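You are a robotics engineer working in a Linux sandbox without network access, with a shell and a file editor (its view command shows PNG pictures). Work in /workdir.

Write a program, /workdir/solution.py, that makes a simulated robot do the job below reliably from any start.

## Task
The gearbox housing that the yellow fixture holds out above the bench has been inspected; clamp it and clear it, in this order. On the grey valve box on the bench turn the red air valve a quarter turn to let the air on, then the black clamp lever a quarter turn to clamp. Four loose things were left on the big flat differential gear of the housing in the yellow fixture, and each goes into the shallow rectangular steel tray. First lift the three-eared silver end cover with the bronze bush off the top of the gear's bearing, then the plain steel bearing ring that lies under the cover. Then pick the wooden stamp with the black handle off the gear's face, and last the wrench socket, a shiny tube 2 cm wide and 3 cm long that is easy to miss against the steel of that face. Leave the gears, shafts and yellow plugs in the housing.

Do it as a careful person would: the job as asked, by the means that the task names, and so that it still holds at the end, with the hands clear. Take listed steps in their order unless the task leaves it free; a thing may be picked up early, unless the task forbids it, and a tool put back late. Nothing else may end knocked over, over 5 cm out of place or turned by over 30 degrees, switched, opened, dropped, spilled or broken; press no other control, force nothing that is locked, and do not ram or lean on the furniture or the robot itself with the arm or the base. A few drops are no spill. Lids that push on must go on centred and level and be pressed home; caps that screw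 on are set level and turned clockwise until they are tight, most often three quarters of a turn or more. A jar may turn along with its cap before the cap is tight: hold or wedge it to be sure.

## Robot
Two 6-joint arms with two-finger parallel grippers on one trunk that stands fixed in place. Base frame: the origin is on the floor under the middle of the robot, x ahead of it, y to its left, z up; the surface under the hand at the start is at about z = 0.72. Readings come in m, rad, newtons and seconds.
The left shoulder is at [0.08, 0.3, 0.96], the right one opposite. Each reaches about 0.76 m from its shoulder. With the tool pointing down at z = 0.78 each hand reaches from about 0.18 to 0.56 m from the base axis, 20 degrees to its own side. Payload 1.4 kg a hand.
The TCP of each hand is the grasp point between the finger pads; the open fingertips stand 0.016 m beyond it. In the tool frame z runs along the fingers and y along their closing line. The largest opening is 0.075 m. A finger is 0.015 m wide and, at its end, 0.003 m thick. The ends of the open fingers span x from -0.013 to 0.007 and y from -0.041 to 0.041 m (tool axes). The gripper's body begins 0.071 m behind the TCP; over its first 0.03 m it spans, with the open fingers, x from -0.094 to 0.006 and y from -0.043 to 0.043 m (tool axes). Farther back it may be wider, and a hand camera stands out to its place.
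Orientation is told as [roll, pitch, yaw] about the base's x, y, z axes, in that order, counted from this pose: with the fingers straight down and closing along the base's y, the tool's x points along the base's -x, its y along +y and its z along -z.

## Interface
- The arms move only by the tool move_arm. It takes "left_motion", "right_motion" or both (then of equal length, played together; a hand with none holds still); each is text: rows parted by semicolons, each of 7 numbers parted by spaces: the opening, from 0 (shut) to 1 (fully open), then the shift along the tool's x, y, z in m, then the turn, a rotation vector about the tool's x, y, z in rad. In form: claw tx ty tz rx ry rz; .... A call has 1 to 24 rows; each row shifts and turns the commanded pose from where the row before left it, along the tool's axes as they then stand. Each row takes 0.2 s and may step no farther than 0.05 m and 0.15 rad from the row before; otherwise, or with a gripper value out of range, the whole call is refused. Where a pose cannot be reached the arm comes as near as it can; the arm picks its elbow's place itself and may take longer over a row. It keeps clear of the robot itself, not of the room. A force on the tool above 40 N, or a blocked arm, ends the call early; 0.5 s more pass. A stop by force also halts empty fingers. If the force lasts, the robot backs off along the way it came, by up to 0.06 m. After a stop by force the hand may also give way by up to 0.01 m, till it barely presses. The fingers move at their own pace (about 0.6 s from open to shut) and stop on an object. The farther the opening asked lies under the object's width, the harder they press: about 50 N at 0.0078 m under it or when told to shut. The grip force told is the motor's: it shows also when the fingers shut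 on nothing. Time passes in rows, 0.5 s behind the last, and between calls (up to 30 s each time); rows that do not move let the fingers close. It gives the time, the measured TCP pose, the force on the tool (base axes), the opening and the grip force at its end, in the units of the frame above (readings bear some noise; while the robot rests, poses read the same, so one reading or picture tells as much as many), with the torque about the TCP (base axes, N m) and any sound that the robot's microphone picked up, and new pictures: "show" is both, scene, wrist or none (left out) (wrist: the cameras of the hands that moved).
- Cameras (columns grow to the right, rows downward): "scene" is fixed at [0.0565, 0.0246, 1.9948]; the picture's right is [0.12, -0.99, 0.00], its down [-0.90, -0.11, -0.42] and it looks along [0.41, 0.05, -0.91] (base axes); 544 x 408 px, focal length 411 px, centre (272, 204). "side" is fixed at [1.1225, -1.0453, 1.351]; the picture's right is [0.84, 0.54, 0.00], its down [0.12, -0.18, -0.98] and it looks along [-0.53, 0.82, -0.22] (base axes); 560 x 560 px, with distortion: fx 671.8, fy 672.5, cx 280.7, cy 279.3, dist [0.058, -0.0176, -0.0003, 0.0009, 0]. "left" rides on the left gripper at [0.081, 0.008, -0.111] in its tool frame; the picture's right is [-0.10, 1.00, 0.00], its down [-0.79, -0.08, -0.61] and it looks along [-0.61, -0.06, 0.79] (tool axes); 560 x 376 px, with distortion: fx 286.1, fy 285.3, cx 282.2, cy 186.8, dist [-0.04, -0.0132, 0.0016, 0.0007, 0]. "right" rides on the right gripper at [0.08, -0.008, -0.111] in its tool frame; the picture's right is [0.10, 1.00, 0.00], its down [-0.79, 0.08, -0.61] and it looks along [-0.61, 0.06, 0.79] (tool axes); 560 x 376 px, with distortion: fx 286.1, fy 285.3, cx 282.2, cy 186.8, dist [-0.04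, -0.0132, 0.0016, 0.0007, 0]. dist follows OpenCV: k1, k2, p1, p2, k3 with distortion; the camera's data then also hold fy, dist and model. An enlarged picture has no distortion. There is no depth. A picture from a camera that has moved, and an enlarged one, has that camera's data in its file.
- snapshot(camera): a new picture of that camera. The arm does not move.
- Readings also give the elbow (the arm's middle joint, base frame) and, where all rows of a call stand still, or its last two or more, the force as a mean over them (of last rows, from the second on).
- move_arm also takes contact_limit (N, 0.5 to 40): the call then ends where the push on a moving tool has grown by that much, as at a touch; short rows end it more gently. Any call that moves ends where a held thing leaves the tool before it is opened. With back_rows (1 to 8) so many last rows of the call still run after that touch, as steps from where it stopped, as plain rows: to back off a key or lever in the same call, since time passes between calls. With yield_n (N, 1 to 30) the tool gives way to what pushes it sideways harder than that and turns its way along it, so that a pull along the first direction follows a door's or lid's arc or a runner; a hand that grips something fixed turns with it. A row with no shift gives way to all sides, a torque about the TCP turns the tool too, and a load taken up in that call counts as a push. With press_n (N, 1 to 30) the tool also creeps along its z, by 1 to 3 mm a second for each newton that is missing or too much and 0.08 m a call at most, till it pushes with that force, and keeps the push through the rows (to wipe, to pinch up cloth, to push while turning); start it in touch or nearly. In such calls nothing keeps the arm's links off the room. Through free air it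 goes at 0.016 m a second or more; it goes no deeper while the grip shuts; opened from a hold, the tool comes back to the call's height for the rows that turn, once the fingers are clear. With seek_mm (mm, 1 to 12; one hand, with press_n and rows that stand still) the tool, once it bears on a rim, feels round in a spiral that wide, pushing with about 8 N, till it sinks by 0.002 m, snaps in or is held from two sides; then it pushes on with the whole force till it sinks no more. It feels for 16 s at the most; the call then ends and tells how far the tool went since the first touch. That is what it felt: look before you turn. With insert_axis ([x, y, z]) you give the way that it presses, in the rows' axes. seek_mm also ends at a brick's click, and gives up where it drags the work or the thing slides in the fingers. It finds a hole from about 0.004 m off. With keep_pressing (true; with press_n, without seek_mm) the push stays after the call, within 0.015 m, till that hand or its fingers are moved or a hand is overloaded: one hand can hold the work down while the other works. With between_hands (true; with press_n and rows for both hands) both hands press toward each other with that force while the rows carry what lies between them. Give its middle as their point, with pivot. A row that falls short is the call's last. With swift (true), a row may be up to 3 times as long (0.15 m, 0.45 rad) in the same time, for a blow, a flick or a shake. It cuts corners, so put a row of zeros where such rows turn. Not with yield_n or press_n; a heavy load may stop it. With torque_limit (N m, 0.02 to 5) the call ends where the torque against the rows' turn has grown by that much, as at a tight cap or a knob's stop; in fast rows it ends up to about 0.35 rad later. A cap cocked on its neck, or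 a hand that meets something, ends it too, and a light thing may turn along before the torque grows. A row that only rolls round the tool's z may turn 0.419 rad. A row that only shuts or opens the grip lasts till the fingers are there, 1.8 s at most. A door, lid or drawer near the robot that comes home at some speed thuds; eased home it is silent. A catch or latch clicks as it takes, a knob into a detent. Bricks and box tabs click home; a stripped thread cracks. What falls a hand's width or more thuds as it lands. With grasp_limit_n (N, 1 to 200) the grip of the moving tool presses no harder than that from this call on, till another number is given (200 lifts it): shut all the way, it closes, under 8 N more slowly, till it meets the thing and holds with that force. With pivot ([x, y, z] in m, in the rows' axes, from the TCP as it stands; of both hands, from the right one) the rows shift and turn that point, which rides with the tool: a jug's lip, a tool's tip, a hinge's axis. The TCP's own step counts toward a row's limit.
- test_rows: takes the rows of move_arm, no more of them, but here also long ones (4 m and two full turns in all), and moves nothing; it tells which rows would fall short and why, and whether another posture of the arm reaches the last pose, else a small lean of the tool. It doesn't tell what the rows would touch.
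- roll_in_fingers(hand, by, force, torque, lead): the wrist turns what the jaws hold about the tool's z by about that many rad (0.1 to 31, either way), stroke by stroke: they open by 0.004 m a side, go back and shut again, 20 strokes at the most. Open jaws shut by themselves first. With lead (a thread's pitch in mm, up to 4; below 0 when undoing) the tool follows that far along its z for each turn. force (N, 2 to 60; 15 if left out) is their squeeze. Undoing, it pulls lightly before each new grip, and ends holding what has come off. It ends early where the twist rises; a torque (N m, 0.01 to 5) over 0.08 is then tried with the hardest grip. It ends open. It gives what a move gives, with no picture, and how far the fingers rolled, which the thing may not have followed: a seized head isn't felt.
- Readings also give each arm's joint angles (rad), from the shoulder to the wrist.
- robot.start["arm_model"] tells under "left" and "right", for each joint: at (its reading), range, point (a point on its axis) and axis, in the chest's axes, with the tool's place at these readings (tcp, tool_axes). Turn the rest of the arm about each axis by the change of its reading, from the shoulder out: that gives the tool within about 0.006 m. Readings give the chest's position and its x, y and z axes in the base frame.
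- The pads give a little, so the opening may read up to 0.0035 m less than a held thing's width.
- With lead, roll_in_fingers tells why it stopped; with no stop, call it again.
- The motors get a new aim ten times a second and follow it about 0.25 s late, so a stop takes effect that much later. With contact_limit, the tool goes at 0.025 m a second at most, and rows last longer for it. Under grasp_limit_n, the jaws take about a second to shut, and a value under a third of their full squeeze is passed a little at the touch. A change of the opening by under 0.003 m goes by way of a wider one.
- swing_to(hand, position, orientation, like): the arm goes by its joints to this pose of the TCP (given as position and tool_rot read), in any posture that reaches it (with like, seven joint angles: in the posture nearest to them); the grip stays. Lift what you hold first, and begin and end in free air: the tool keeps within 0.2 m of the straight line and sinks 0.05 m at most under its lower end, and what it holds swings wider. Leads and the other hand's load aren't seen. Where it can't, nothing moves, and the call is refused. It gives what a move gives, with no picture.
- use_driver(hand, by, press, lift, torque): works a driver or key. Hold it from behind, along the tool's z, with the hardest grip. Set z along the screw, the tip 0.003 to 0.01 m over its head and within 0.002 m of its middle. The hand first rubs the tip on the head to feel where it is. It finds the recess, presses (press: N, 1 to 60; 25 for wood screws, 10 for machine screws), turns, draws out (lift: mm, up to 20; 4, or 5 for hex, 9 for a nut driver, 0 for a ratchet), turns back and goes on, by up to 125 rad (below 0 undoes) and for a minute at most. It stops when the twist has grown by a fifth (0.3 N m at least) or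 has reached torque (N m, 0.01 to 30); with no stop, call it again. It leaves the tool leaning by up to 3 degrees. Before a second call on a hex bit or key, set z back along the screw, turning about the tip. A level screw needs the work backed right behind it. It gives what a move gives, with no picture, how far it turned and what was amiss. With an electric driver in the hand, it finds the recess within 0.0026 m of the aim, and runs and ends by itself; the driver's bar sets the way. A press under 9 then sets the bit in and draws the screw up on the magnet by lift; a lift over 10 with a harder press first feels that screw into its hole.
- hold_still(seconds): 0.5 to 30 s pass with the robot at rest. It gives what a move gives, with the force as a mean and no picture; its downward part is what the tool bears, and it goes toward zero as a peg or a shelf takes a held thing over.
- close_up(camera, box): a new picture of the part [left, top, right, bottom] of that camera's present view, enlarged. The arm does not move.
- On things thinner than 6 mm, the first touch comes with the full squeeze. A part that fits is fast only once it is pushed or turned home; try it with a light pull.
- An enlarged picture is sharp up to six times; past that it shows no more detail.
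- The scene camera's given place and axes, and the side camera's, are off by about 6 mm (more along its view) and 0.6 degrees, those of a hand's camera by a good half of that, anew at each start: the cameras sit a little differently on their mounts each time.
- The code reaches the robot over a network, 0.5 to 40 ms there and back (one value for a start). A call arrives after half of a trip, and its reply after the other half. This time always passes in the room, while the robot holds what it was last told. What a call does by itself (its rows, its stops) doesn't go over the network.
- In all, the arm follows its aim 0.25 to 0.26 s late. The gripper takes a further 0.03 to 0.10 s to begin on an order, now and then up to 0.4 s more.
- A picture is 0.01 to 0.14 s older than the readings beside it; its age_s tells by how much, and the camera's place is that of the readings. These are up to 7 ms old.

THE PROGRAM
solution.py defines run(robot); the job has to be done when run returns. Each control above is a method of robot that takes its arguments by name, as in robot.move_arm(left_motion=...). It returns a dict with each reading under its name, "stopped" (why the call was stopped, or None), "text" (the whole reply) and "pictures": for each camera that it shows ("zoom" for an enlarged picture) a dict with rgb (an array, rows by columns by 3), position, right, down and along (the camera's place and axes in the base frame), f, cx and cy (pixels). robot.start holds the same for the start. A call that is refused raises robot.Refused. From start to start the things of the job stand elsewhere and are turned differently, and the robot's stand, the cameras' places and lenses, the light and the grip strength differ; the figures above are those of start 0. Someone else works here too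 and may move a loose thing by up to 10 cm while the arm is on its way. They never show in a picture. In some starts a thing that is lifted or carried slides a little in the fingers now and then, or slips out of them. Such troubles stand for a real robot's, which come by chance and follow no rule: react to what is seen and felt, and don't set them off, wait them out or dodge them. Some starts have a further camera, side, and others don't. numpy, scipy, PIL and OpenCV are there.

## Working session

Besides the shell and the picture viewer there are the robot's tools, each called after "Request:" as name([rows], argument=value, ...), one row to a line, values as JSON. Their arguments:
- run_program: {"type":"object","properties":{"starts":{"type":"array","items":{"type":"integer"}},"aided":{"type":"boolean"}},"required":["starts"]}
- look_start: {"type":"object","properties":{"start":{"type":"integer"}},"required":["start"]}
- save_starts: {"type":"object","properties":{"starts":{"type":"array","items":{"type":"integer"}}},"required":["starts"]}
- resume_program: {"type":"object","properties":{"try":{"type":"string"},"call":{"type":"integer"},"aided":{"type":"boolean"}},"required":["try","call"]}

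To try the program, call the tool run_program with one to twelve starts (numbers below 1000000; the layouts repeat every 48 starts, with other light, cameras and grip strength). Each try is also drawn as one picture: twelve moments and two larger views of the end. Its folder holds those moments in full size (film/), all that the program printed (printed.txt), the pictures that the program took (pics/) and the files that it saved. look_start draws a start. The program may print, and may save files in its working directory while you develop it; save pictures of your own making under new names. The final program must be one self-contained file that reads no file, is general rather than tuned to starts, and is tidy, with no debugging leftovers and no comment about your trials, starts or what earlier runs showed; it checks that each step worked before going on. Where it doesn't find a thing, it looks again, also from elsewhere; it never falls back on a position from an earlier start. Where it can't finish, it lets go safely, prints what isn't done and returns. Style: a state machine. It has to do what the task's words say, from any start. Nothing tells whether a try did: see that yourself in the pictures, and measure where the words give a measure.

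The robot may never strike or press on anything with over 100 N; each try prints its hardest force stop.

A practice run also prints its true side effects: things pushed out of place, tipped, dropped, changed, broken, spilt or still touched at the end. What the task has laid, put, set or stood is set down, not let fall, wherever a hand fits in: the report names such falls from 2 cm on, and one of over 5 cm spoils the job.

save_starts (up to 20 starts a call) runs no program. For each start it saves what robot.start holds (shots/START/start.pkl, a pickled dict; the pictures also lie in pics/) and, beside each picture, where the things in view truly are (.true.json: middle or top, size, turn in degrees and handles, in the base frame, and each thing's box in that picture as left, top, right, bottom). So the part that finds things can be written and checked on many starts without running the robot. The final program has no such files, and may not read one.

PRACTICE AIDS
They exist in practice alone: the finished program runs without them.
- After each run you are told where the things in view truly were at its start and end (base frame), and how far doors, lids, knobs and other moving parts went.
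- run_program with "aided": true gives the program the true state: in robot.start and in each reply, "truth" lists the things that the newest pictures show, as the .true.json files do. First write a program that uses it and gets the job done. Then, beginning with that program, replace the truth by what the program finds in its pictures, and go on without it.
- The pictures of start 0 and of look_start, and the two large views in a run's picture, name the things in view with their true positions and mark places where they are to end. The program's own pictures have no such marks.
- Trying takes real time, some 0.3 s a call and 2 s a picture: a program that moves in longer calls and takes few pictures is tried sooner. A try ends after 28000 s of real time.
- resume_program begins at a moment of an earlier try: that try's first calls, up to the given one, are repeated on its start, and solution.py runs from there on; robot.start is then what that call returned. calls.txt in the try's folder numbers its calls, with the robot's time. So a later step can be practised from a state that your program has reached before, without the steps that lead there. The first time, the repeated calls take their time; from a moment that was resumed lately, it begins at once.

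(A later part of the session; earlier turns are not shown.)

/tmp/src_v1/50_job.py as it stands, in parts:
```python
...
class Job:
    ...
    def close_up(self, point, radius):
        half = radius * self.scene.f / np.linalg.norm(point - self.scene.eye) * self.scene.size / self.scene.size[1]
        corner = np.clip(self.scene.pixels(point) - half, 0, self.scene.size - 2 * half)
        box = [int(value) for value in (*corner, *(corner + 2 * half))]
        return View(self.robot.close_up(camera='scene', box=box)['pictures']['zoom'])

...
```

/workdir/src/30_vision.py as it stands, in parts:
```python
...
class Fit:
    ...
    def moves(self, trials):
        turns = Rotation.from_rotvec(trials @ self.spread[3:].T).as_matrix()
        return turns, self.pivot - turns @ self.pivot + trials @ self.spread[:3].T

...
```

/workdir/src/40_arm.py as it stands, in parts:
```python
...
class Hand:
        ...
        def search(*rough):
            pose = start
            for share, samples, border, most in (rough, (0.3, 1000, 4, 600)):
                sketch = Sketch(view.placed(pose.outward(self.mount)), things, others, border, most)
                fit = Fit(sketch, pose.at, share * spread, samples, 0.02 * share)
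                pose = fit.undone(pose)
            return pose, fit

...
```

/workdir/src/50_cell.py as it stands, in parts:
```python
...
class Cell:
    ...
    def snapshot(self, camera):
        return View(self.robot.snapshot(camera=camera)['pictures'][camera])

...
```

View /tmp/v/a.png

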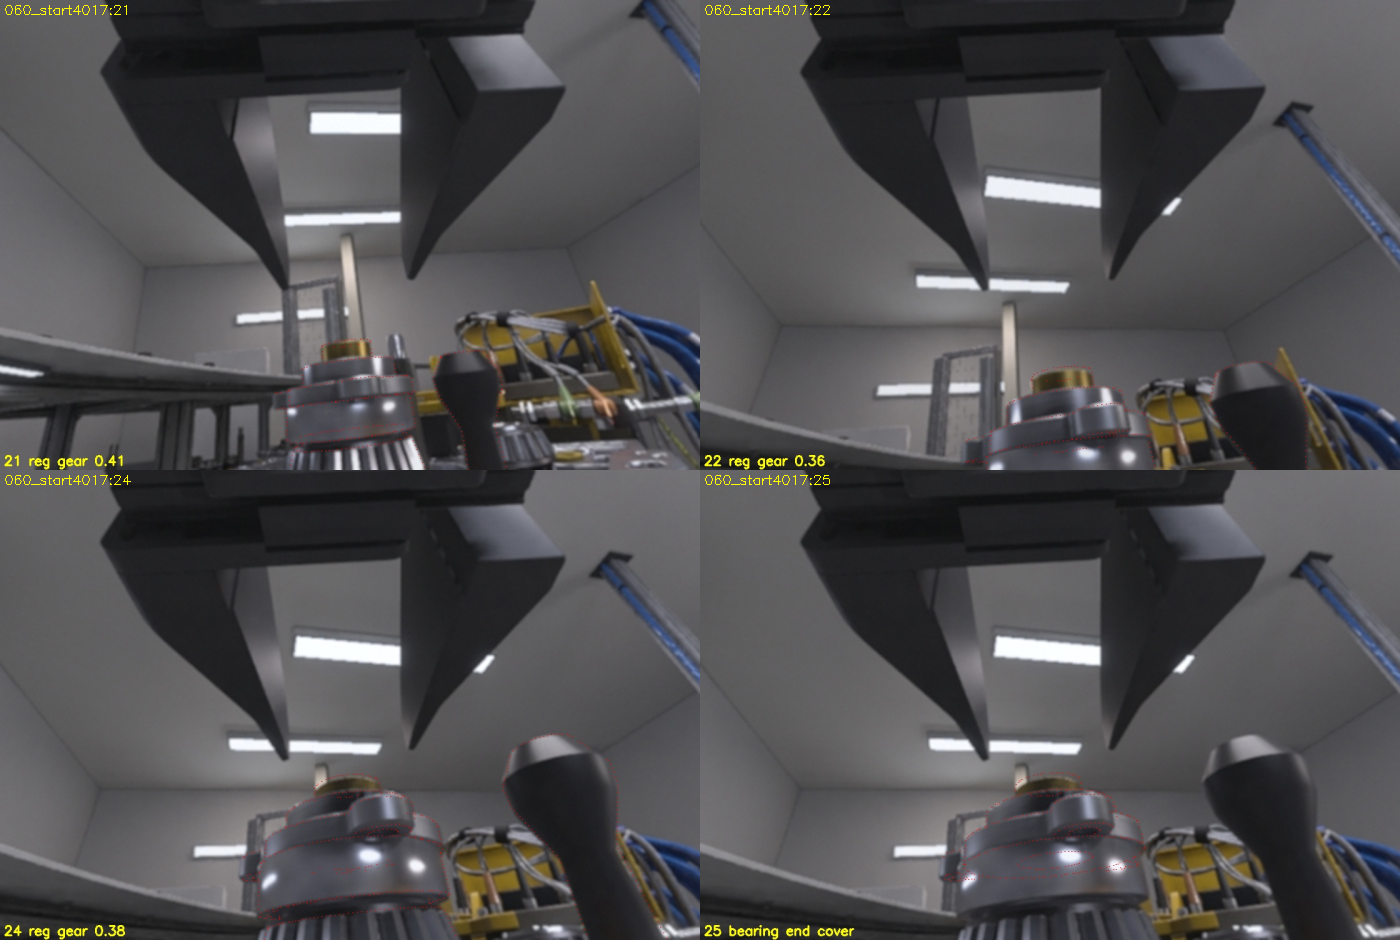

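```bash
cd /workdir; cat > dev/st1.py <<'E'
import re,glob,numpy as np
num=lambda s:np.array([float(x) for x in re.findall(r'-?\d+\.?\d*',s)])
for d in sorted(glob.glob('runs/05[3-9]_*')+glob.glob('runs/06*')):
    try: L=open(d+'/log.txt').read().split('\n')
    except: continue
    tr=next((l for l in L if 'TRUTH bearing outer' in l),None)
    if not tr: continue
    t=num(re.search(r'ring \[(.*?)\]',tr)[1])
    k=next((i for i,l in enumerate(L) if 'STATE close_in end cover' in l),None)
    if k is None: continue
    reg=[l for l in L[:k] if 'register gear' in l][-1]
    sk=[l for l in L[:k] if 'seek bearing end cover' in l][0]
    s=num(re.search(r'at \[(.*?)\]',sk)[1])
    b=re.findall(r'\[([^\]]*)\]',reg)[1:]
    pg=L[k-1]
    res=[l for l in L[k:k+9] if 'jaws' in l or 'TROUBLE' in l][0]
    aims=[l for l in L[k:k+8] if ' aim ' in l][-1]
    print(d[5:],'x%.0f'%t[0],'scene',(s-t)[:2].round(),'off',num(b[0]).round(),'site',num(b[-1]).round(),re.search(r'dip \d+ merit \S+',pg)[0],re.search(r'gap \S+',pg)[0],re.search(r'from .*?to \[.*?\]',aims)[0].replace('  ',' '),res[9:27])
E
python dev/st1.py
```

```text
056_start3009 x677 scene [-5. -3.] off [-28.   0.  29.] site [-25.   1.  -2.] dip 3 merit 11.2 gap 2.2 from [ 1.6 0.2 -9.6] to [-0.3 -0.6 -1.7]  jaws 0.0 0.0283 F
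056_start3026 x677 scene [-0. -2.] off [  7.   1. -15.] site [8. 2. 3.] dip 8 merit 23.1 gap 5.8 from [-0.5 2.5 -7.7] to [-0.4 -0.1 -2. ]  jaws 0.0 0.0287 F
056_start3038 x677 scene [ 2. -6.] off [ 1. -5. -5.] site [  2. -10.   5.] dip 6 merit 21.6 gap 3.8 from [-3.4 -0.3 -9. ] to [-2.3 0.5 -0.7]  jaws 0.0 0.0288 F
056_start3039 x677 scene [ -6. -13.] off [ -1. -11. -16.] site [ 1. -6. -1.] dip 8 merit 20.6 gap 5.2 from [-0.7 -0.8 -6.3] to [ 0.6 -0. -2. ]  jaws 0.0 0.0289 F
056_start3043 x654 scene [-8. -6.] off [ -4.  -1. -16.] site [2. 2. 2.] dip 12 merit 25.3 gap 18.3 from [-3.1 -1.1 -7.9] to [-1.4 0.2 0.4]  jaws 0.0 0.0289 F
056_start52 x677 scene [ 8. -4.] off [-10.  -2.  20.] site [-7. -7. -0.] dip 4 merit 15.0 gap 2.2 from [ -0.4  0. -11.1] to [-0.2 -0.4 -1.9]  jaws 0.0 0.0286 F
056_start68 x677 scene [15. -1.] off [13.  0. -0.] site [10. -5.  4.] dip 6 merit 18.9 gap 3.9 from [-1.  1.7 -9.3] to [ 0.5 1.4 -1.1]  jaws 0.0 0.0287 F
056_start93 x677 scene [-9. -3.] off [-17.   2.   5.] site [-15.   4.  -3.] dip 5 merit 16.9 gap 4.1 from [ 0.7 -0.5 -9.6] to [ 2.9 -0.9 -2.5]  jaws 0.0 0.0288 F
058_start0 x627 scene [19.  3.] off [14.  4. -2.] site [13.  3.  6.] dip 14 merit 25.8 gap 17.9 from [ -1.2 -0.1 -10.3] to [ 1.5 -0.5 -1.5]  jaws 0.0 0.029 F 
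058_start11 x627 scene [ 2. -8.] off [ 0. -8. -2.] site [ 3. -6.  3.] dip 14 merit 25.8 gap 17.9 from [-3.5 -0.8 -6.2] to [-3.8 0.5 0.2]  jaws 0.0 0.0286 F
058_start13 x627 scene [ 19. -11.] off [ 25.  -8. -20.] site [23. -5.  6.] dip 16 merit 25.8 gap 23.4 from [-2.5 0.1 -4.9] to [-3.8 0.4 -0.1]  jaws 0.0 0.0289 F
058_start17 x627 scene [ 5. -5.] off [-7. -5. 15.] site [-6. -4.  2.] dip 12 merit 25.4 gap 12.4 from [-0.6 -0.3 -4.8] to [-0.9 0. -1.1]  jaws 0.0 0.0286 F
058_start3043 x654 scene [-8. -6.] off [ -3.  -2. -16.] site [3. 3. 2.] dip 12 merit 25.4 gap 17.7 from [-2.1 -1.6 -8.1] to [-1.9 -0.4 -0.5]  jaws 0.0 0.0289 F
058_start5 x627 scene [ 6. -3.] off [-4. -2. 10.] site [-4. -5.  4.] dip 12 merit 25.4 gap 12.4 from [-0.7 0.7 -5.2] to [ 0.9 -0.6 -0.7]  jaws 0.0 0.0286 F
058_start7 x627 scene [-3.  6.] off [-7.  7. -1.] site [-6.  7. -0.] dip 12 merit 25.4 gap 12.6 from [-2.2 0.4 -8.7] to [-0.1 -0. -1.1]  jaws 0.0 0.0289 F
058_start9 x627 scene [ 6. -3.] off [-0. -2. -0.] site [ 3. -5.  3.] dip 14 merit 25.8 gap 17.9 from [-3.2 -0.2 -6.6] to [-3.4 -0.1 -0.5]  jaws 0.0 0.0291 F
059_start11 x627 scene [ 2. -8.] off [ 0. -7. -2.] site [ 2. -6.  3.] dip 14 merit 25.8 gap 17.9 from [-1.3 -0.2 -4.7] to [-0.8 -0.6 -0.8]  jaws 0.0 0.0288 F
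059_start13 x627 scene [ 19. -11.] off [ 25.  -8. -20.] site [21. -4.  6.] dip 14 merit 25.8 gap 17.9 from [-1.8 -0.1 -8. ] to [ 1.1 -0.9 -2.2]  jaws 0.0 0.029 F 
059_start17 x627 scene [ 5. -5.] off [-8. -4. 15.] site [-6. -4.  1.] dip 12 merit 25.4 gap 12.4 from [-0.6 0.2 -7.8] to [ 0.9 0. -1.4]  jaws 0.0 0.0288 F
059_start3043 x654 scene [-8. -6.] off [ -4.  -2. -16.] site [2. 2. 1.] dip 12 merit 25.4 gap 17.7 from [-3.1 0.2 -8.4] to [-2.9 -0.1 0.4]  jaws 0.0 0.0289 F
059_start8 x577 scene [ 4. -4.] off [ 18.   0. -41.] site [20. -5.  4.] dip 20 merit 27.0 gap 34.9 from [-2.2 1. -4.7] to [-2.2 0.5 1.2]  jaws 0.0 0.0286 F
060_start19 x654 scene [3. 4.] off [  7.   8. -17.] site [10.  7.  5.] dip 12 merit 25.4 gap 17.9 from [-2.1 -0. -7.1] to [-3.  0.2 1.4]  jaws 0.0 0.029 F 
060_start22 x677 scene [ 6. -3.] off [ 12.  -1. -18.] site [10.  2.  2.] dip 6 merit 20.6 gap 2.8 from [-1.9 1. -7.4] to [-0.3 -0. -1.1]  jaws 0.0 0.0287 F
060_start3009 x677 scene [-4. -3.] off [-28.   1.  29.] site [-26.   0.  -3.] dip 3 merit 5.7 gap 0.2 from [-2.7 -0.1 -2.3] to [-1.1 0.2 -2.1]  jaws 0.0 0.0286 F
060_start3026 x677 scene [-1. -2.] off [  7.   0. -15.] site [ 8. -1.  4.] dip 8 merit 23.7 gap 6.0 from [-2.5 1.6 -7.6] to [-0.3 0.8 -1.5]  jaws 0.0 0.0289 F
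060_start4015 x677 scene [1. 3.] off [ 0.  8. -6.] site [3. 5. 1.] dip 6 merit 20.7 gap 3.0 from [-1.6 -0.2 -9.5] to [-0.8 -1. -0.8]  jaws 0.0 0.029 F 
060_start4017 x677 scene [14. -3.] off [-13.   1.  29.] site [-13.  -0.   2.] dip 3 merit 5.1 gap 0.1 from [-0.9 -1.2 -5.2] to [ 2.1 -1.1 -0.9]  jaws 0.0 0.0 F [5
060_start52 x677 scene [ 8. -4.] off [-11.  -1.  20.] site [-11.  -3.   0.] dip 4 merit 12.4 gap 3.4 from [-0.4 0.5 -9. ] to [ 6.2 -2.1 -3.1] ROUBLE the fingers
060_start8 x577 scene [ 4. -4.] off [ 20.  -2. -40.] site [21. -7.  6.] dip 20 merit 27.0 gap 34.9 from [-3.9 0.3 -2.1] to [-2.5 0.1 0.4]  jaws 0.0 0.029 F 
```

```bash
cd /workdir; cat > dev/st2.py <<'E'
import re,glob,sys,numpy as np
num=lambda s:np.array([float(x) for x in re.findall(r'-?\d+\.?\d*',s)])
part=sys.argv[1]
for d in sorted(glob.glob('runs/05[3-9]_*')+glob.glob('runs/06*')):
    try: L=open(d+'/log.txt').read().split('\n'); M=open(d+'/moves.txt').read().split('\n')
    except: continue
    for k in [i for i,l in enumerate(L) if 'STATE close_in '+part in l]:
        t0=float(L[k][1:6]); e=next(l for l in L[k+1:] if 'STATE' in l); t1=float(e[1:6])
        out=[]
        for m in M:
            if m and t0<float(m[1:6])<=t1:
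                b=re.findall(r'\[([^\]]*)\]',m)
                c,rc,an,F,T,q=[num(x) for x in b[1:7]]
                out.append('%s:%.0f,%.0f/%+.0f'%(m.split('] ')[1].split()[1],(c+rc)[0],(c+rc)[2]-1100,rc[2]))
        print(d[5:],re.search(r'gap \S+',L[k-1])[0],' '.join(out))
E
python dev/st2.py "end cover"
```

```text
056_start3009 gap 2.2 4:675,134/+5 2:675,127/+4 4:690,126/+9 2:691,119/+8 3:692,119/+9
056_start3026 gap 5.8 4:650,172/+4 4:666,168/+6 2:666,162/+8 3:666,162/+8
056_start3038 gap 3.8 4:656,159/+3 4:677,158/+6 2:676,150/+6 3:676,150/+6
056_start3039 gap 5.2 4:652,173/+4 2:652,170/+4 4:669,167/+5 2:668,163/+7 2:668,162/+8 3:668,163/+9
056_start3043 gap 18.3 4:629,172/+4 4:649,170/+6 2:648,161/+5 3:648,162/+6
056_start52 gap 2.2 4:672,133/+2 4:688,136/+7 2:688,132/+11 2:688,127/+12 3:688,126/+12
056_start68 gap 3.9 4:658,151/+1 2:660,156/+2 4:676,154/+6 2:675,146/+5 3:676,145/+5
056_start93 gap 4.1 4:662,148/-0 2:665,150/-1 4:678,150/+3 2:676,144/+5 2:675,143/+7 3:675,143/+7
058_start0 gap 17.9 4:612,154/+0 2:616,158/-1 4:630,159/+5 2:628,150/+3 3:627,150/+3 4:622,152/-15 4:626,152/-33 4:620,179/-25 2:613,170/-33 3:610,186/-17
058_start0 gap 27.9 4:595,161/+5 4:616,151/+2 2:616,151/+4 2:616,149/+5 3:616,150/+6
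058_start11 gap 17.9 4:609,160/+2 4:629,155/+3 2:629,148/+3 3:627,150/+5
058_start13 gap 23.4 4:606,178/+4 4:622,172/+4 2:624,168/+4 3:624,170/+6
058_start17 gap 12.4 4:619,139/-1 2:621,142/+1 2:621,142/+2 4:636,135/+2 2:637,131/+2 3:636,132/+3
058_start3043 gap 17.7 4:629,172/+2 4:646,170/+6 2:647,162/+5 3:647,162/+5
058_start5 gap 12.4 4:617,149/+1 2:619,148/+2 4:635,141/+2 2:634,138/+4 2:634,138/+6 2:633,136/+6 3:633,136/+6
058_start7 gap 12.6 4:613,154/+1 2:613,156/+1 4:630,155/+4 2:628,148/+4 3:628,148/+4
058_start9 gap 17.9 4:614,157/+1 4:633,153/+2 2:633,147/+3 3:633,147/+3
059_start11 gap 17.9 4:611,162/+1 2:611,161/+4 2:610,157/+2 4:627,153/+2 2:625,151/+4 2:626,149/+4 3:626,149/+4
059_start13 gap 17.9 4:603,179/+4 2:605,173/+0 2:605,176/+0 4:620,175/+3 2:618,169/+5 3:618,169/+5
059_start17 gap 12.4 4:622,139/+0 4:637,138/+3 2:636,133/+5 2:635,132/+5 3:635,132/+6
059_start3043 gap 17.7 4:630,170/+1 2:632,174/+3 4:649,171/+6 2:649,162/+5 3:648,164/+7
059_start8 gap 34.9 4:548,196/-0 2:548,199/+0 4:563,194/+0 2:563,192/+2 2:564,188/+2 3:565,190/+4
060_start19 gap 17.9 4:631,174/+3 4:648,170/+5 2:650,161/+3 3:650,163/+5
060_start22 gap 2.8 4:650,172/+4 4:668,170/+6 2:668,165/+8 2:667,164/+9 3:667,164/+9
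060_start3009 gap 0.2 4:674,128/+4 4:694,119/+0 2:697,121/+6 2:695,119/+9 2:694,119/+12 2:693,119/+14 3:692,120/+15
060_start3026 gap 6.0 4:650,171/+4 4:667,168/+6 2:666,162/+8 3:666,162/+8
060_start4015 gap 3.0 4:658,162/-1 4:675,160/+4 2:674,157/+8 2:674,152/+8 3:674,152/+8
060_start4017 gap 0.1 4:677,130/+2 2:678,128/+2 4:694,122/+2 2:694,122/+6 2:694,121/+10 2:692,121/+13 2:691,118/+13 3:691,115/+10
060_start52 gap 3.4 4:669,136/+2 4:686,136/+5 2:686,145/+22 2:685,144/+29 2:680,132/+25 2:679,130/+25
060_start52 gap 2.5 4:670,139/+3 4:690,127/-2 3:692,138/+9
060_start52 gap 2.4 4:668,137/+5 2:669,134/+4 4:684,132/+7 2:684,127/+9 2:684,127/+11 2:684,127/+14 2:683,127/+16 3:684,127/+17
060_start8 gap 34.9 4:545,200/+3 4:563,192/+0 2:562,191/+2 2:562,189/+2 3:562,190/+4
```

```bash
cd /workdir/runs/060_start52; sed -n '138,200p' log.txt | cut -c1-200 | grep -v "seek steel"; grep -A5 '^\[170.9' moves.txt | cut -c1-260;  grep -A14 '^\[203.3' moves.txt | cut -c1-260
```

```text
[157.9] STATE choose_grip end cover real 290
[157.9]   plan_grip end cover slide 0 [ 674.3  292.7 1246.6] heading 11 dip 4 merit 9.6 room 15.3 gap 1.5 q [0.08, 0.67, 0.57, 0.47, 1.84, -0.0]
[157.9] STATE approach end cover real 302
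[165.6]   move [ 595.9  276.8 1268.6] dip 4 miss [-0.5 -3.  -5.1] lag [ 3.  -2.  -6.6] w 45.1 elbow 1.058
[166.8]   move [ 620.4  281.7 1268.6] dip 4 miss [-0.4  3.3  5. ] lag [ 2.6  1.2 -1.6] w 45.1 elbow 0.929
[166.8]   register gear 33 e 0.44 off [-12.5  -4.5  20.3] [-0.4 -3.8 -2.7] change [-1.2 -3.  -1.7] [0.4 0.  0. ] q [ 0.3 -0.1 -0.2 -3.6  0.7  1.4] [-15.7  -2.3   2.8]
[166.8]   seek bearing end cover [34] at [ 683.1  293.5 1217. ] yaw 60 moved [-1.5 -1.3  0. ] e 0.31 t 0.53
[170.9]   move [ 640.7  287.5 1260.2] dip 4 miss [-0.   0.9  0.3] lag [ 2.6  2.1 -1.4] w 45.1 elbow 0.796
[170.9]   register gear 35 e 0.43 off [-12.7  -4.4  19.6] [-0.6 -3.9 -3. ] change [-0.3  0.  -1. ] [-0.2 -0.  -0.6] q [ 0.3 -0.1 -0.2 -3.7  0.9  2.1] [-16.3  -2.3   2.1]
[170.9]   seek bearing end cover [36] at [ 682.8  293.8 1217. ] yaw 60 moved [-1.8 -1.   0. ] e 0.33 t 0.44
[170.9]   plan_grip end cover slide 0 [ 674.2  293.1 1246.6] heading 9 dip 4 merit 10.2 room 15.3 gap 2.5 q [0.06, 0.69, 0.53, 0.49, 1.79, -0.02]
[170.9] STATE close_in end cover real 323
[175.2]   move [ 657.8  290.3 1257. ] dip 3 miss [ 0.4 -0.  -1.3] lag [ 3.2  1.9 -2.9] w 45.1 elbow 0.688
[175.2]   aim [ 657.8  290.3 1257. ] from [ 0.4 -0.  -1.3] to [ 0.4 -0.  -1.3] dip 2.9 F [-1.7 -0.1  0.2]
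[176.6]   move [ 675.6  293.3 1252. ] dip 3 miss [-1.4  0.3  5.4] lag [2.1 2.2 2.4] w 45.1 elbow 0.489
[176.6]   aim [ 674.2  293.1 1246.6] from [-2.7  0.1  0. ] to [-2.7  0.1  0. ] dip 3.7 F [ 0.7 -1.2  1.5]
[178.2]   jaws 0.0 0.0 F [-5.5  0.  -3.9]
[178.2] TROUBLE the fingers did not get the end cover
[178.2] STATE recover end cover real 328
[181.8]   move [ 599.1  280.7 1302.9] dip 1 miss [-4.5 -0.6  5.6] lag [-4.4 -0.7  5.6] w 0.0 elbow 0.878
[181.8] STATE view_gear end cover real 331
[183.6]   move [ 453.   298.3 1270. ] dip 26 miss [ 0.1  1.5 -6.2] lag [-4.4  0.8 -0.6] w 45.3 elbow 0.819
[183.6]     TRUTH bearing end cover [ 672.  285. 1227.] -87.0 tilt 0 [1.217, 1.237]
[183.6]   seek bearing end cover [37] at [ 677.2  283.3 1217. ] yaw 63 moved [ -7.4 -11.5   0. ] e 0.77 t 0.07
[183.6]   seek bearing end cover [38] at [ 677.2  283.3 1217. ] yaw 63 moved [ -7.4 -11.5   0. ] e 0.77 t 0.07
[183.6]   seek bearing end cover [39] at [ 677.1  283.3 1217. ] yaw 123 moved [ -7.5 -11.5   0. ] e 0.61 t 0.07
[183.6]   seek bearing end cover [40] at [ 677.1  283.2 1217. ] yaw 158 moved [ -7.5 -11.6   0. ] e 0.63 t 0.06
[183.6]   seek inspection stamp [41] at [ 612.9  256.4 1161. ] yaw -59 moved [ 0. -0.  0.] e 0.52 t 0.61
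[183.6]   register gear 42 e 0.30 off [-7.  -2.8 19.8] [-0.9 -4.6 -2.2] change [0.4 0.4 3.3] [-0.2 -0.6 -0.3] q [ 0.2 -0.1 -0.4 -4.1  1.1  2.3] [-17.   -2.7   2.9]
[189.9]   move [ 572.9  286.2 1270.7] dip 12 miss [ 7.8 -2.8  1.9] lag [ 3.6 -2.1  1.2] w 45.3 elbow 0.908
[189.9]   register gear 43 e 0.39 off [-10.4  -1.3  20.9] [-1.3 -4.1 -1.1] change [-0.3  2.  -1.4] [-0.3  0.5  1. ] q [ 0.1  0.  -0.4 -3.8  1.3  1.3] [-17.3  -3.1   4. ]
[189.9] STATE choose_grip end cover real 352
[189.9]   plan_grip end cover slide 0 [ 672.8  283.  1243.9] heading 4 dip 5 merit 13.2 room 13.6 gap 2.4 q [0.05, 0.67, 0.57, 0.49, 1.68, -0.01]
[189.9] STATE approach end cover real 365
[197.4]   move [ 593.1  276.8 1268.9] dip 5 miss [ 0.  -0.6 -7. ] lag [ 3.3 -2.3 -5.7] w 45.3 elbow 1.045
[198.7]   move [ 618.   278.7 1265.9] dip 5 miss [-2.1  3.1  5.2] lag [ 1.4  0.6 -0.5] w 45.3 elbow 0.925
[198.7]   register gear 44 e 0.44 off [-11.4  -2.2  20.8] [-0.9 -3.8 -2. ] change [ 1.3 -0.5 -1. ] [ 0.3  0.3 -0.1] q [ 0.1  0.1 -0.4 -3.5  1.1  1.4] [-16.1  -2.7   4.5]
[198.7]   seek bearing end cover [45] at [ 675.8  283.3 1217. ] yaw 63 moved [-1.4 -0.   0. ] e 0.25 t 0.52
[203.3]   move [ 638.9  280.4 1257.5] dip 5 miss [ 1.3  2.  -1.2] lag [ 2.7  2.5 -1.8] w 45.3 elbow 0.813
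[203.3]   register gear 46 e 0.44 off [-11.1  -4.4  19.9] [-1.  -3.8 -2.6] change [ 0.4 -2.2 -0.9] [-0.  -0.  -0.6] q [ 0.2  0.2 -0.4 -3.6  1.2  2.1] [-16.   -3.5   3.8]
[203.3]   seek bearing end cover [47] at [ 676.4  283.8 1217. ] yaw 63 moved [-0.7  0.5  0. ] e 0.24 t 0.40
[203.3]   plan_grip end cover slide 0 [ 672.8  283.  1243.9] heading 4 dip 5 merit 13.8 room 13.6 gap 2.4 q [0.05, 0.66, 0.59, 0.48, 1.68, -0.02]
[203.3] STATE close_in end cover real 391
[207.9]   move [ 656.3  281.7 1254.2] dip 4 miss [-0.3  0.6 -2.7] lag [ 2.2  3.1 -4.6] w 45.3 elbow 0.752
[208.8]   aim [ 656.3  281.7 1254.2] from [-0.3  0.6 -2.7] to [-0.8 -1.4 -0. ] dip 3.7 F [ 1.5 -1.   1.1]
[210.2]   move [ 674.3  283.1 1249.2] dip 4 miss [ 2.1  1.3 -2.3] lag [ 3.3  2.9 -6.8] w 45.3 elbow 0.55
[213.9]   aim [ 672.8  283.  1243.9] from [ 0.7  1.1 -7.6] to [ 0.8  0.  -3. ] dip 5.0 F [ 3.7 -0.5  4.6]
[215.2]   jaws 0.0 0.0286 F [ 0.1 -0.5  1.2]
[215.2] STATE lift end cover real 402
[216.8]   move [ 665.1  282.5 1269.1] dip 5 miss [-2.5  0.7 24.3] lag [-3.3  1.8  7.9] w 28.7 elbow 0.431
[218.5]   move [ 665.1  282.5 1269.1] dip 5 miss [ 0.3 -0.4 15.7] lag [-2.6  1.4 24. ] w 28.7 elbow 0.431
[219.9]   move [ 665.1  282.5 1269.1] dip 5 miss [-4.2 -0.2 12.2] lag [-6.8  1.2 36.7] w 28.7 elbow 0.34
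[223.9]   heard heard: thud, thud
[223.9]   STOP stopped in row 14 (left hand): the arm was blocked; the commanded pose is now the measured one
[223.9]   move [ 453.   298.3 1270. ] dip 10 miss [ 1.   2.8 18.3] lag [0. 0. 0.] w 28.6 elbow 1.506
[223.9] STATE carry end cover real 416
[223.9]     TRUTH bearing end cover [ 448.  301. 1171.] -91.0 tilt 17 [1.148, 1.193]
[223.9]     TRUTH inspection stamp [397. 315. 733.] -122.0 tilt 91 [0.719, 0.746]
[223.9]     TRUTH bearing end cover [ 450.  301. 1194.] -91.0 tilt 14 [1.174, 1.215]
[223.9] STATE lay_down end cover real 423
[223.9]   plan_place [ 417.5 -155.8  756. ] [-49.6  32.    0. ] gap 31.3 local [ 18. -40.   4.]
[170.9] left 4 cmd [ 655.8  293.1 1237.9] read-cmd [-2.6 -2.1  1.4] [-0.1 -0.2  0. ] F [-6.6 -0.2 -5.4] T [-0.01, -0.04, 0.05] w 45.1 [0.08, 0.5, 0.0, 0.8, 0.42, 1.81, -0.0] []
[175.2] left 4 cmd [ 673.7  296.7 1235.7] read-cmd [-3.2 -1.9  2.9] [-0.3 -0.1  0. ] F [-1.7 -0.1  0.2] T [-0.02, 0.04, 0.01] w 45.1 [0.07, 0.58, 0.0, 0.69, 0.43, 1.8, -0.02] []
[176.6] left 4 cmd [ 691.9  299.7 1229.3] read-cmd [-2.1 -2.2 -2.4] [-0.4  0.9  0.2] F [ 0.7 -1.2  1.5] T [-0.03, 0.09, 0.05] w 45.1 [0.06, 0.72, 0.0, 0.49, 0.5, 1.79, -0.02] []
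[178.2] left 3 cmd [ 691.9  299.7 1229.3] read-cmd [-0.3 -0.9  8.7] [-0.3 -2.   0.3] F [-5.5  0.  -3.9] T [-0.02, -0.13, 0.03] w 0.0 [0.06, 0.69, 0.0, 0.54, 0.42, 1.79, -0.03] []
[181.8] left 14 cmd [ 612.9  284.9 1283.3] read-cmd [ 4.4  0.7 -5.6] [0.1 0.4 0.1] F [ 1.9 -0.6  0.8] T [-0.01, 0.02, 0.04] w 0.0 [0.11, 0.36, 0.0, 0.88, 0.42, 1.84, -0.03] []
[183.6] left 6 cmd [ 455.8  300.8 1259.1] read-cmd [ 4.4 -0.8  0.6] [-0.3 -0.2  0.5] F [ 3.3 -0.8  4.1] T [0.01, -0.04, 0.01] w 45.3 [-0.0, 0.12, 0.0, 0.82, 1.15, 1.56, -0.03] []
[203.3] left 4 cmd [ 651.9  283.1 1236.1] read-cmd [-2.7 -2.5  1.8] [ 0.2  0.3 -0.1] F [-5.2 -1.  -3.3] T [0.0, -0.01, 0.05] w 45.3 [0.07, 0.48, 0.0, 0.81, 0.44, 1.7, -0.01] []
[207.9] left 4 cmd [ 670.6  288.5 1232.3] read-cmd [-2.2 -3.1  4.6] [-0.2 -0.3  0.3] F [-5.   0.4 -2.3] T [-0.08, 0.04, 0.03] w 45.3 [0.06, 0.55, 0.0, 0.75, 0.4, 1.7, -0.02] []
[208.8] left 2 cmd [ 669.8  289.1 1229.8] read-cmd [-1.1 -1.7  4.5] [-0.1 -0.3  0.1] F [ 1.5 -1.   1.1] T [0.04, 0.05, 0.06] w 45.3 [0.06, 0.55, 0.0, 0.75, 0.41, 1.69, -0.02] []
[210.2] left 4 cmd [ 687.1  289.1 1224.9] read-cmd [-3.3 -2.9  6.8] [-0.2 -0.   0.2] F [ 3.  -1.9  5. ] T [-0.01, 0.16, 0.06] w 45.3 [0.05, 0.67, 0.0, 0.55, 0.49, 1.68, -0.02] []
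[211.1] left 2 cmd [ 684.7  290.  1218.3] read-cmd [-0.4 -2.3  8.8] [-0.2 -1.2 -0.1] F [-1.8 -0.1 -0.3] T [-0.04, 0.04, 0.07] w 45.3 [0.05, 0.66, 0.0, 0.57, 0.48, 1.68, -0.03] []
[212.0] left 2 cmd [ 683.7  289.6 1215.6] read-cmd [ 0.6 -1.7 11.2] [-0.2 -2.   0.2] F [ 0.1 -0.9 -0.1] T [0.01, -0.09, -0.02] w 45.3 [0.05, 0.66, 0.0, 0.59, 0.47, 1.68, -0.03] []
[213.0] left 2 cmd [ 682.9  289.  1213.2] read-cmd [ 0.7 -1.4 14. ] [-0.2 -2.2 -0. ] F [ 1.5 -0.1  2.3] T [0.0, 0.0, 0.03] w 45.3 [0.05, 0.66, 0.0, 0.57, 0.49, 1.67, -0.03] []
[213.9] left 2 cmd [ 681.9  288.6 1210.7] read-cmd [ 1.5 -1.3 16.5] [-0.2 -2.6  0.1] F [ 3.7 -0.5  4.6] T [0.01, 0.03, 0.01] w 45.3 [0.05, 0.67, 0.0, 0.55, 0.51, 1.68, -0.03] []
[215.2] left 3 cmd [ 681.9  288.6 1210.7] read-cmd [ 1.6 -1.2 16.7] [-0.  -2.7  0. ] F [ 0.1 -0.5  1.2] T [0.02, 0.05, 0.02] w 28.6 [0.05, 0.67, 0.0, 0.56, 0.5, 1.67, -0.03] []
[216.8] left 5 cmd [ 675.2  288.  1233.3] read-cmd [ 3.3 -1.8 -7.9] [ 0.1  0.8 -0.1] F [ 4.7 -0.1  2.6] T [0.03, 0.0, -0.04] w 28.7 [0.05, 0.72, 0.0, 0.43, 0.62, 1.67, -0.03] []
[218.5] left 5 cmd [ 673.4  288.7 1257.9] read-cmd [  2.6  -1.4 -24. ] [0.1 4.4 0. ] F [-2.9  0.3 -5. ] T [-0.02, -0.03, 0.02] w 28.7 [0.05, 0.7, 0.0, 0.43, 0.61, 1.67, -0.03] []
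[219.9] left 4 cmd [ 674.1  288.2 1274. ] read-cmd [  6.8  -1.2 -36.7] [ 0.2  6.2 -0.2] F [ 6.6 -0.7  2. ] T [0.04, 0.21, 0.0] w 28.7 [0.05, 0.75, 0.0, 0.34, 0.63, 1.67, -0.04] []
[223.9] left 14 cmd [ 460.9  298.8 1232. ] read-cmd [0. 0. 0.] [0. 0. 0.] F [ -4.2   1.2 -10.3] T [-0.1, -0.11, -0.06] w 28.6 [-0.0, -0.21, 0.0, 1.51, 0.57, 1.55, -0.03] ['heard: thud, thud', 'stops so far: 1', 'stopped in row 14 (left hand): the arm was block
[234.0] left 24 cmd [420.9 185.  968.4] read-cmd [-11.3   4.7 -16.5] [ 1.3  3.3 -0.5] F [-3.3  1.7 -2.6] T [0.0, 0.02, -0.08] w 28.6 [0.36, -0.22, 0.0, 2.39, 0.03, 1.69, -0.02] ['stops so far: 1']
[237.9] left 17 cmd [421.9 -95.4 892. ] read-cmd [ -4.8  10.5 -10.2] [1.7 1.4 0.6] F [-6.9  9.3 -2.8] T [-0.05, -0.01, 0.03] w 28.6 [0.84, 0.65, 0.0, 1.43, 0.45, 1.61, -0.07] ['stops so far: 1']
```

```bash
cd /workdir/runs; grep -n " 14[0-9]\.\| 13[89]\." 060_start4017/calls.txt | cut -c1-150; grep -n " 17[5-8]\.\| 14[0-7]\." 060_start52/calls.txt | cut -c1-150; ls ../exp ../dev
cat > ../solution.py <<'E'
import numpy as np, cv2
def px(p, P):
    d = np.array(P) - np.array(p['position'])
    z = d @ np.array(p['along'])
    return p['cx'] + p['f'] * (d @ np.array(p['right'])) / z, p['cy'] + p['f'] * (d @ np.array(p['down'])) / z
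def run(robot):
    r = robot.snapshot(camera='scene')
    c = [t for t in r['truth'] if t['name'] == 'bearing end cover'][0]['centre']
    u, v = px(r['pictures']['scene'], np.array(c) - [0.02, 0, 0])
    try:
        s = robot.snapshot(camera='side'); us, vs = px(s['pictures']['side'], np.array(c) - [0.07, 0, 0.02])
    except Exception as e: s = None
    def shot(k):
        z = robot.close_up(camera='scene', box=[int(u - 46), max(int(v - 34), 0), int(u + 46), max(int(v - 34), 0) + 68])
        cv2.imwrite('z%d.png' % k, z['pictures']['zoom']['rgb'][..., ::-1])
        print([(t['name'][-5:], t['centre'], t.get('tilt')) for t in z['truth'] if 'bearing' in t['name']])
        if s:
            z = robot.close_up(camera='side', box=[int(us - 60), int(vs - 60), int(us + 60), int(vs + 60)])
            cv2.imwrite('s%d.png' % k, z['pictures']['zoom']['rgb'][..., ::-1])
        cv2.imwrite('h%d.png' % k, robot.snapshot(camera='left')['pictures']['left']['rgb'][::-1, ::-1, ::-1])
    for k in range(4):
        r = robot.hold_still(seconds=0.5); print(r['left_position'], r['left_tool_rot'])
    shot(0)
    for k, w in enumerate((36, 30, 25, 0)):
        r = robot.move_arm(left_motion='%f 0 0 0 0 0 0; %f 0 0 0 0 0 0' % (w / 75, w / 75))
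        print(r['left_position'], r['left_tool_rot'], r['left_grip_width'])
        shot(k + 1)
E
```

```text
90:90 138.5 s move_arm
91:91 139.4 s move_arm
92:92 140.8 s move_arm
93:93 141.7 s move_arm
94:94 142.7 s move_arm
95:95 143.7 s move_arm
96:96 144.7 s move_arm
97:97 146.0 s move_arm
98:98 149.4 s move_arm
90:90 141.3 s move_arm
91:91 142.8 s move_arm
92:92 143.7 s move_arm
93:93 144.7 s move_arm
94:94 145.6 s move_arm
95:95 146.5 s move_arm
112:112 175.2 s move_arm
113:113 176.6 s move_arm
114:114 178.2 s move_arm
../dev:
above.pkl
base.py
debug.py
e1.py
e2.py
e3.py
e4.py
e5.py
e6.py
ed.py
f1.py
f2.py
f3.py
far.py
fk.py
g1.py
g2.py
g3.py
hook.py
hook2.py
jl.py
jl2.py
jq.py
k2.py
kin.py
lib.py
mkabove.py
p1.py
p2.py
p3.py
p4.py
q1.py
q2.py
q3.py
q4.py
q5.py
q6.py
r1.py
r10.py
r11.py
r12.py
r13.py
r14.py
r15.py
r2.py
r3.py
r4.py
r5.py
r6.py
r7.py
r8.py
r9.py
rad.py
s1.py
s2.py
sh.py
sh2.py
st1.py
st2.py
t1.py
t10.py
t2.py
t3.py
t4.py
t5.py
t6.py
t7.py
t8.py
t9.py
util.py

../exp:
consts8.py
e_drop.py
e_elbow.py
e_joint.py
e_joint2.py
e_probe.py
hook_data.py
src_046
src_048
src_051
src_056
src_058
src_060
```

Request:
resume_program(try="060_start4017", call=96, aided=true)

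```text
start 4017: the program ran to its end; ended at 154 s after 25 calls; force stops 0; side effects: housing is still touched; picture: runs/061_start4017/film.png
truly, at the start (base frame, m): red air valve middle [0.63, -0.146, 0.794], turned to 0.0 degrees (shut 0.0, open 90.0); black clamp lever middle [0.646, -0.255, 0.794], turned to 90.0 degrees (shut 0.0, open 90.0); bearing end cover middle [0.68, 0.246, 1.227], turned -90.0 degrees; steel drip tray middle [0.382, -0.171, 0.732], turned -75.0 degrees; bearing outer ring middle [0.677, 0.249, 1.209], turned -90.0 degrees; inspection stamp middle [0.608, 0.208, 1.195], turned -59.0 degrees; socket middle [0.615, 0.29, 1.175], turned -90.0 degrees; taper roller bearing middle [0.61, 0.31, 0.735], turned -90.0 degrees; taper roller bearing middle [0.61, 0.23, 0.735], turned -60.0 degrees; taper roller bearing middle [0.61, 0.15, 0.735], turned -30.0 degrees; blue parts tray middle [0.66, 0.19, 0.729], turned -90.0 degrees; taper roller bearing middle [0.61, 0.07, 0.735], turned 0.0 degrees; differential gear middle [0.677, 0.249, 1.111], turned -39.0 degrees; plugs drawer middle [0.436, -0.07, 0.597], slid to 0.0 (shut 0.0, open 0.36); bolts drawer middle [0.436, -0.57, 0.597], slid to 0.0 (shut 0.0, open 0.36); short-pinion output shaft middle [0.732, 0.135, 1.082], turned -22.0 degrees
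truly, at the end (base frame, m): red air valve middle [0.646, -0.13, 0.794], turned to 90.0 degrees (shut 0.0, open 90.0); black clamp lever middle [0.63, -0.271, 0.794], turned to -0.0 degrees (shut 0.0, open 90.0); bearing end cover middle [0.68, 0.246, 1.227], turned -90.0 degrees; steel drip tray middle [0.382, -0.171, 0.732], turned -75.0 degrees; bearing outer ring middle [0.677, 0.249, 1.209], turned -90.0 degrees; inspection stamp middle [0.608, 0.209, 1.195], turned -59.0 degrees; socket middle [0.615, 0.29, 1.175], turned -90.0 degrees; bronze bush middle [0.68, 0.246, 1.238], slid to 0.0 (shut 0.0, open 0.011); differential gear middle [0.677, 0.249, 1.111], turned -39.0 degrees; short-pinion output shaft middle [0.732, 0.135, 1.082], turned -22.0 degrees; wide-gear output shaft middle [0.808, 0.261, 1.079], turned -5.0 degrees; gearbox housing middle [0.756, 0.218, 1.061], turned -39.0 degrees; yellow dust plug middle [0.793, 0.053, 1.151], turned -66.0 degrees; input shaft middle [0.836, 0.173, 1.125], turned 12.0 degrees; yellow dust plug middle [0.907, 0.227, 1.151], turned -66.0 degrees; yellow clamp jaw middle [0.954, 0.12, 1.191], slid to 0.0007 (shut -0.003, open 0.04)
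truly, parts that move: red air valve turns from 0 (shut) to 90 (open) degrees: 0 at the start, 0 to 90 on the way, 90 at the end; black clamp lever turns from 0 (shut) to 90 (open) degrees: 90 at the start, -0 to 90 on the way, -0 at the end; plugs drawer slides from 0 (shut) to 360 (open) mm: 0 at the start, 0 to 0 on the way, 0 at the end; bolts drawer slides from 0 (shut) to 360 (open) mm: 0 at the start, 0 to 0 on the way, 0 at the end; gauge power key slides from 0 (shut) to 2 (open) mm: -0 at the start, -0 to -0 on the way, -0 at the end; gauge plunger slides from 0 (shut) to 37 (open) mm: -0 at the start, -0 to -0 on the way, -0 at the end; gauge lifting lever turns from 0 (shut) to 60 (open) degrees: -0 at the start, -0 to -0 on the way, -0 at the end; bronze bush slides from 0 (shut) to 11 (open) mm: 0 at the start, 0 to 0 on the way, 0 at the end
[0.6882, 0.2451, 1.2371] [-0.344, -1.468, 0.117]
[0.6882, 0.2451, 1.237] [-0.344, -1.468, 0.115]
[0.6882, 0.2451, 1.237] [-0.342, -1.468, 0.115]
[0.6882, 0.2452, 1.2369] [-0.342, -1.468, 0.115]
[('cover', [0.68, 0.246, 1.227], 0), (' ring', [0.677, 0.249, 1.209], 0)]
[0.687, 0.2454, 1.2347] [-0.293, -1.464, 0.066] 0.0355
[('cover', [0.68, 0.246, 1.227], 0), (' ring', [0.677, 0.249, 1.209], 0)]
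[0.6866, 0.2456, 1.2344] [-0.292, -1.464, 0.065] 0.03
[('cover', [0.68, 0.246, 1.227], 0), (' ring', [0.677, 0.249, 1.209], 0)]
[0.6865, 0.2456, 1.2342] [-0.292, -1.464, 0.065] 0.025
[('cover', [0.68, 0.246, 1.227], 0), (' ring', [0.677, 0.249, 1.209], 0)]
[0.6866, 0.2457, 1.2342] [-0.288, -1.462, 0.061] 0.0
[('cover', [0.68, 0.246, 1.227], 0), (' ring', [0.677, 0.249, 1.209], 0)]
```

```bash
cd /workdir/runs/061_start4017; ls; ls film; python -c "
import cv2,numpy as np,os
ims=[cv2.imread(f) for f in ('z0.png','z4.png','s0.png','h0.png') if os.path.exists(f)]
ims=[cv2.resize(i,(600,int(600*i.shape[0]/i.shape[1]))) for i in ims]
ims=[np.pad(i,((0,600-i.shape[0]),(0,0),(0,0))) for i in ims]
while len(ims)<4: ims.append(ims[0]*0)
cv2.imwrite('/tmp/v/a.png',np.vstack([np.hstack(ims[:2])[:450],np.hstack(ims[2:])]))"
```

```text
calls.txt
film
film.png
h0.png
h1.png
h2.png
h3.png
h4.png
pics
printed.txt
s0.png
s1.png
s2.png
s3.png
s4.png
solution.py
z0.png
z1.png
z2.png
z3.png
z4.png
00_0s.png
01_14s.png
02_26s.png
03_43s.png
04_53s.png
05_66s.png
06_76s.png
07_88s.png
08_102s.png
09_130s.png
10_144s.png
11_154s.png
```

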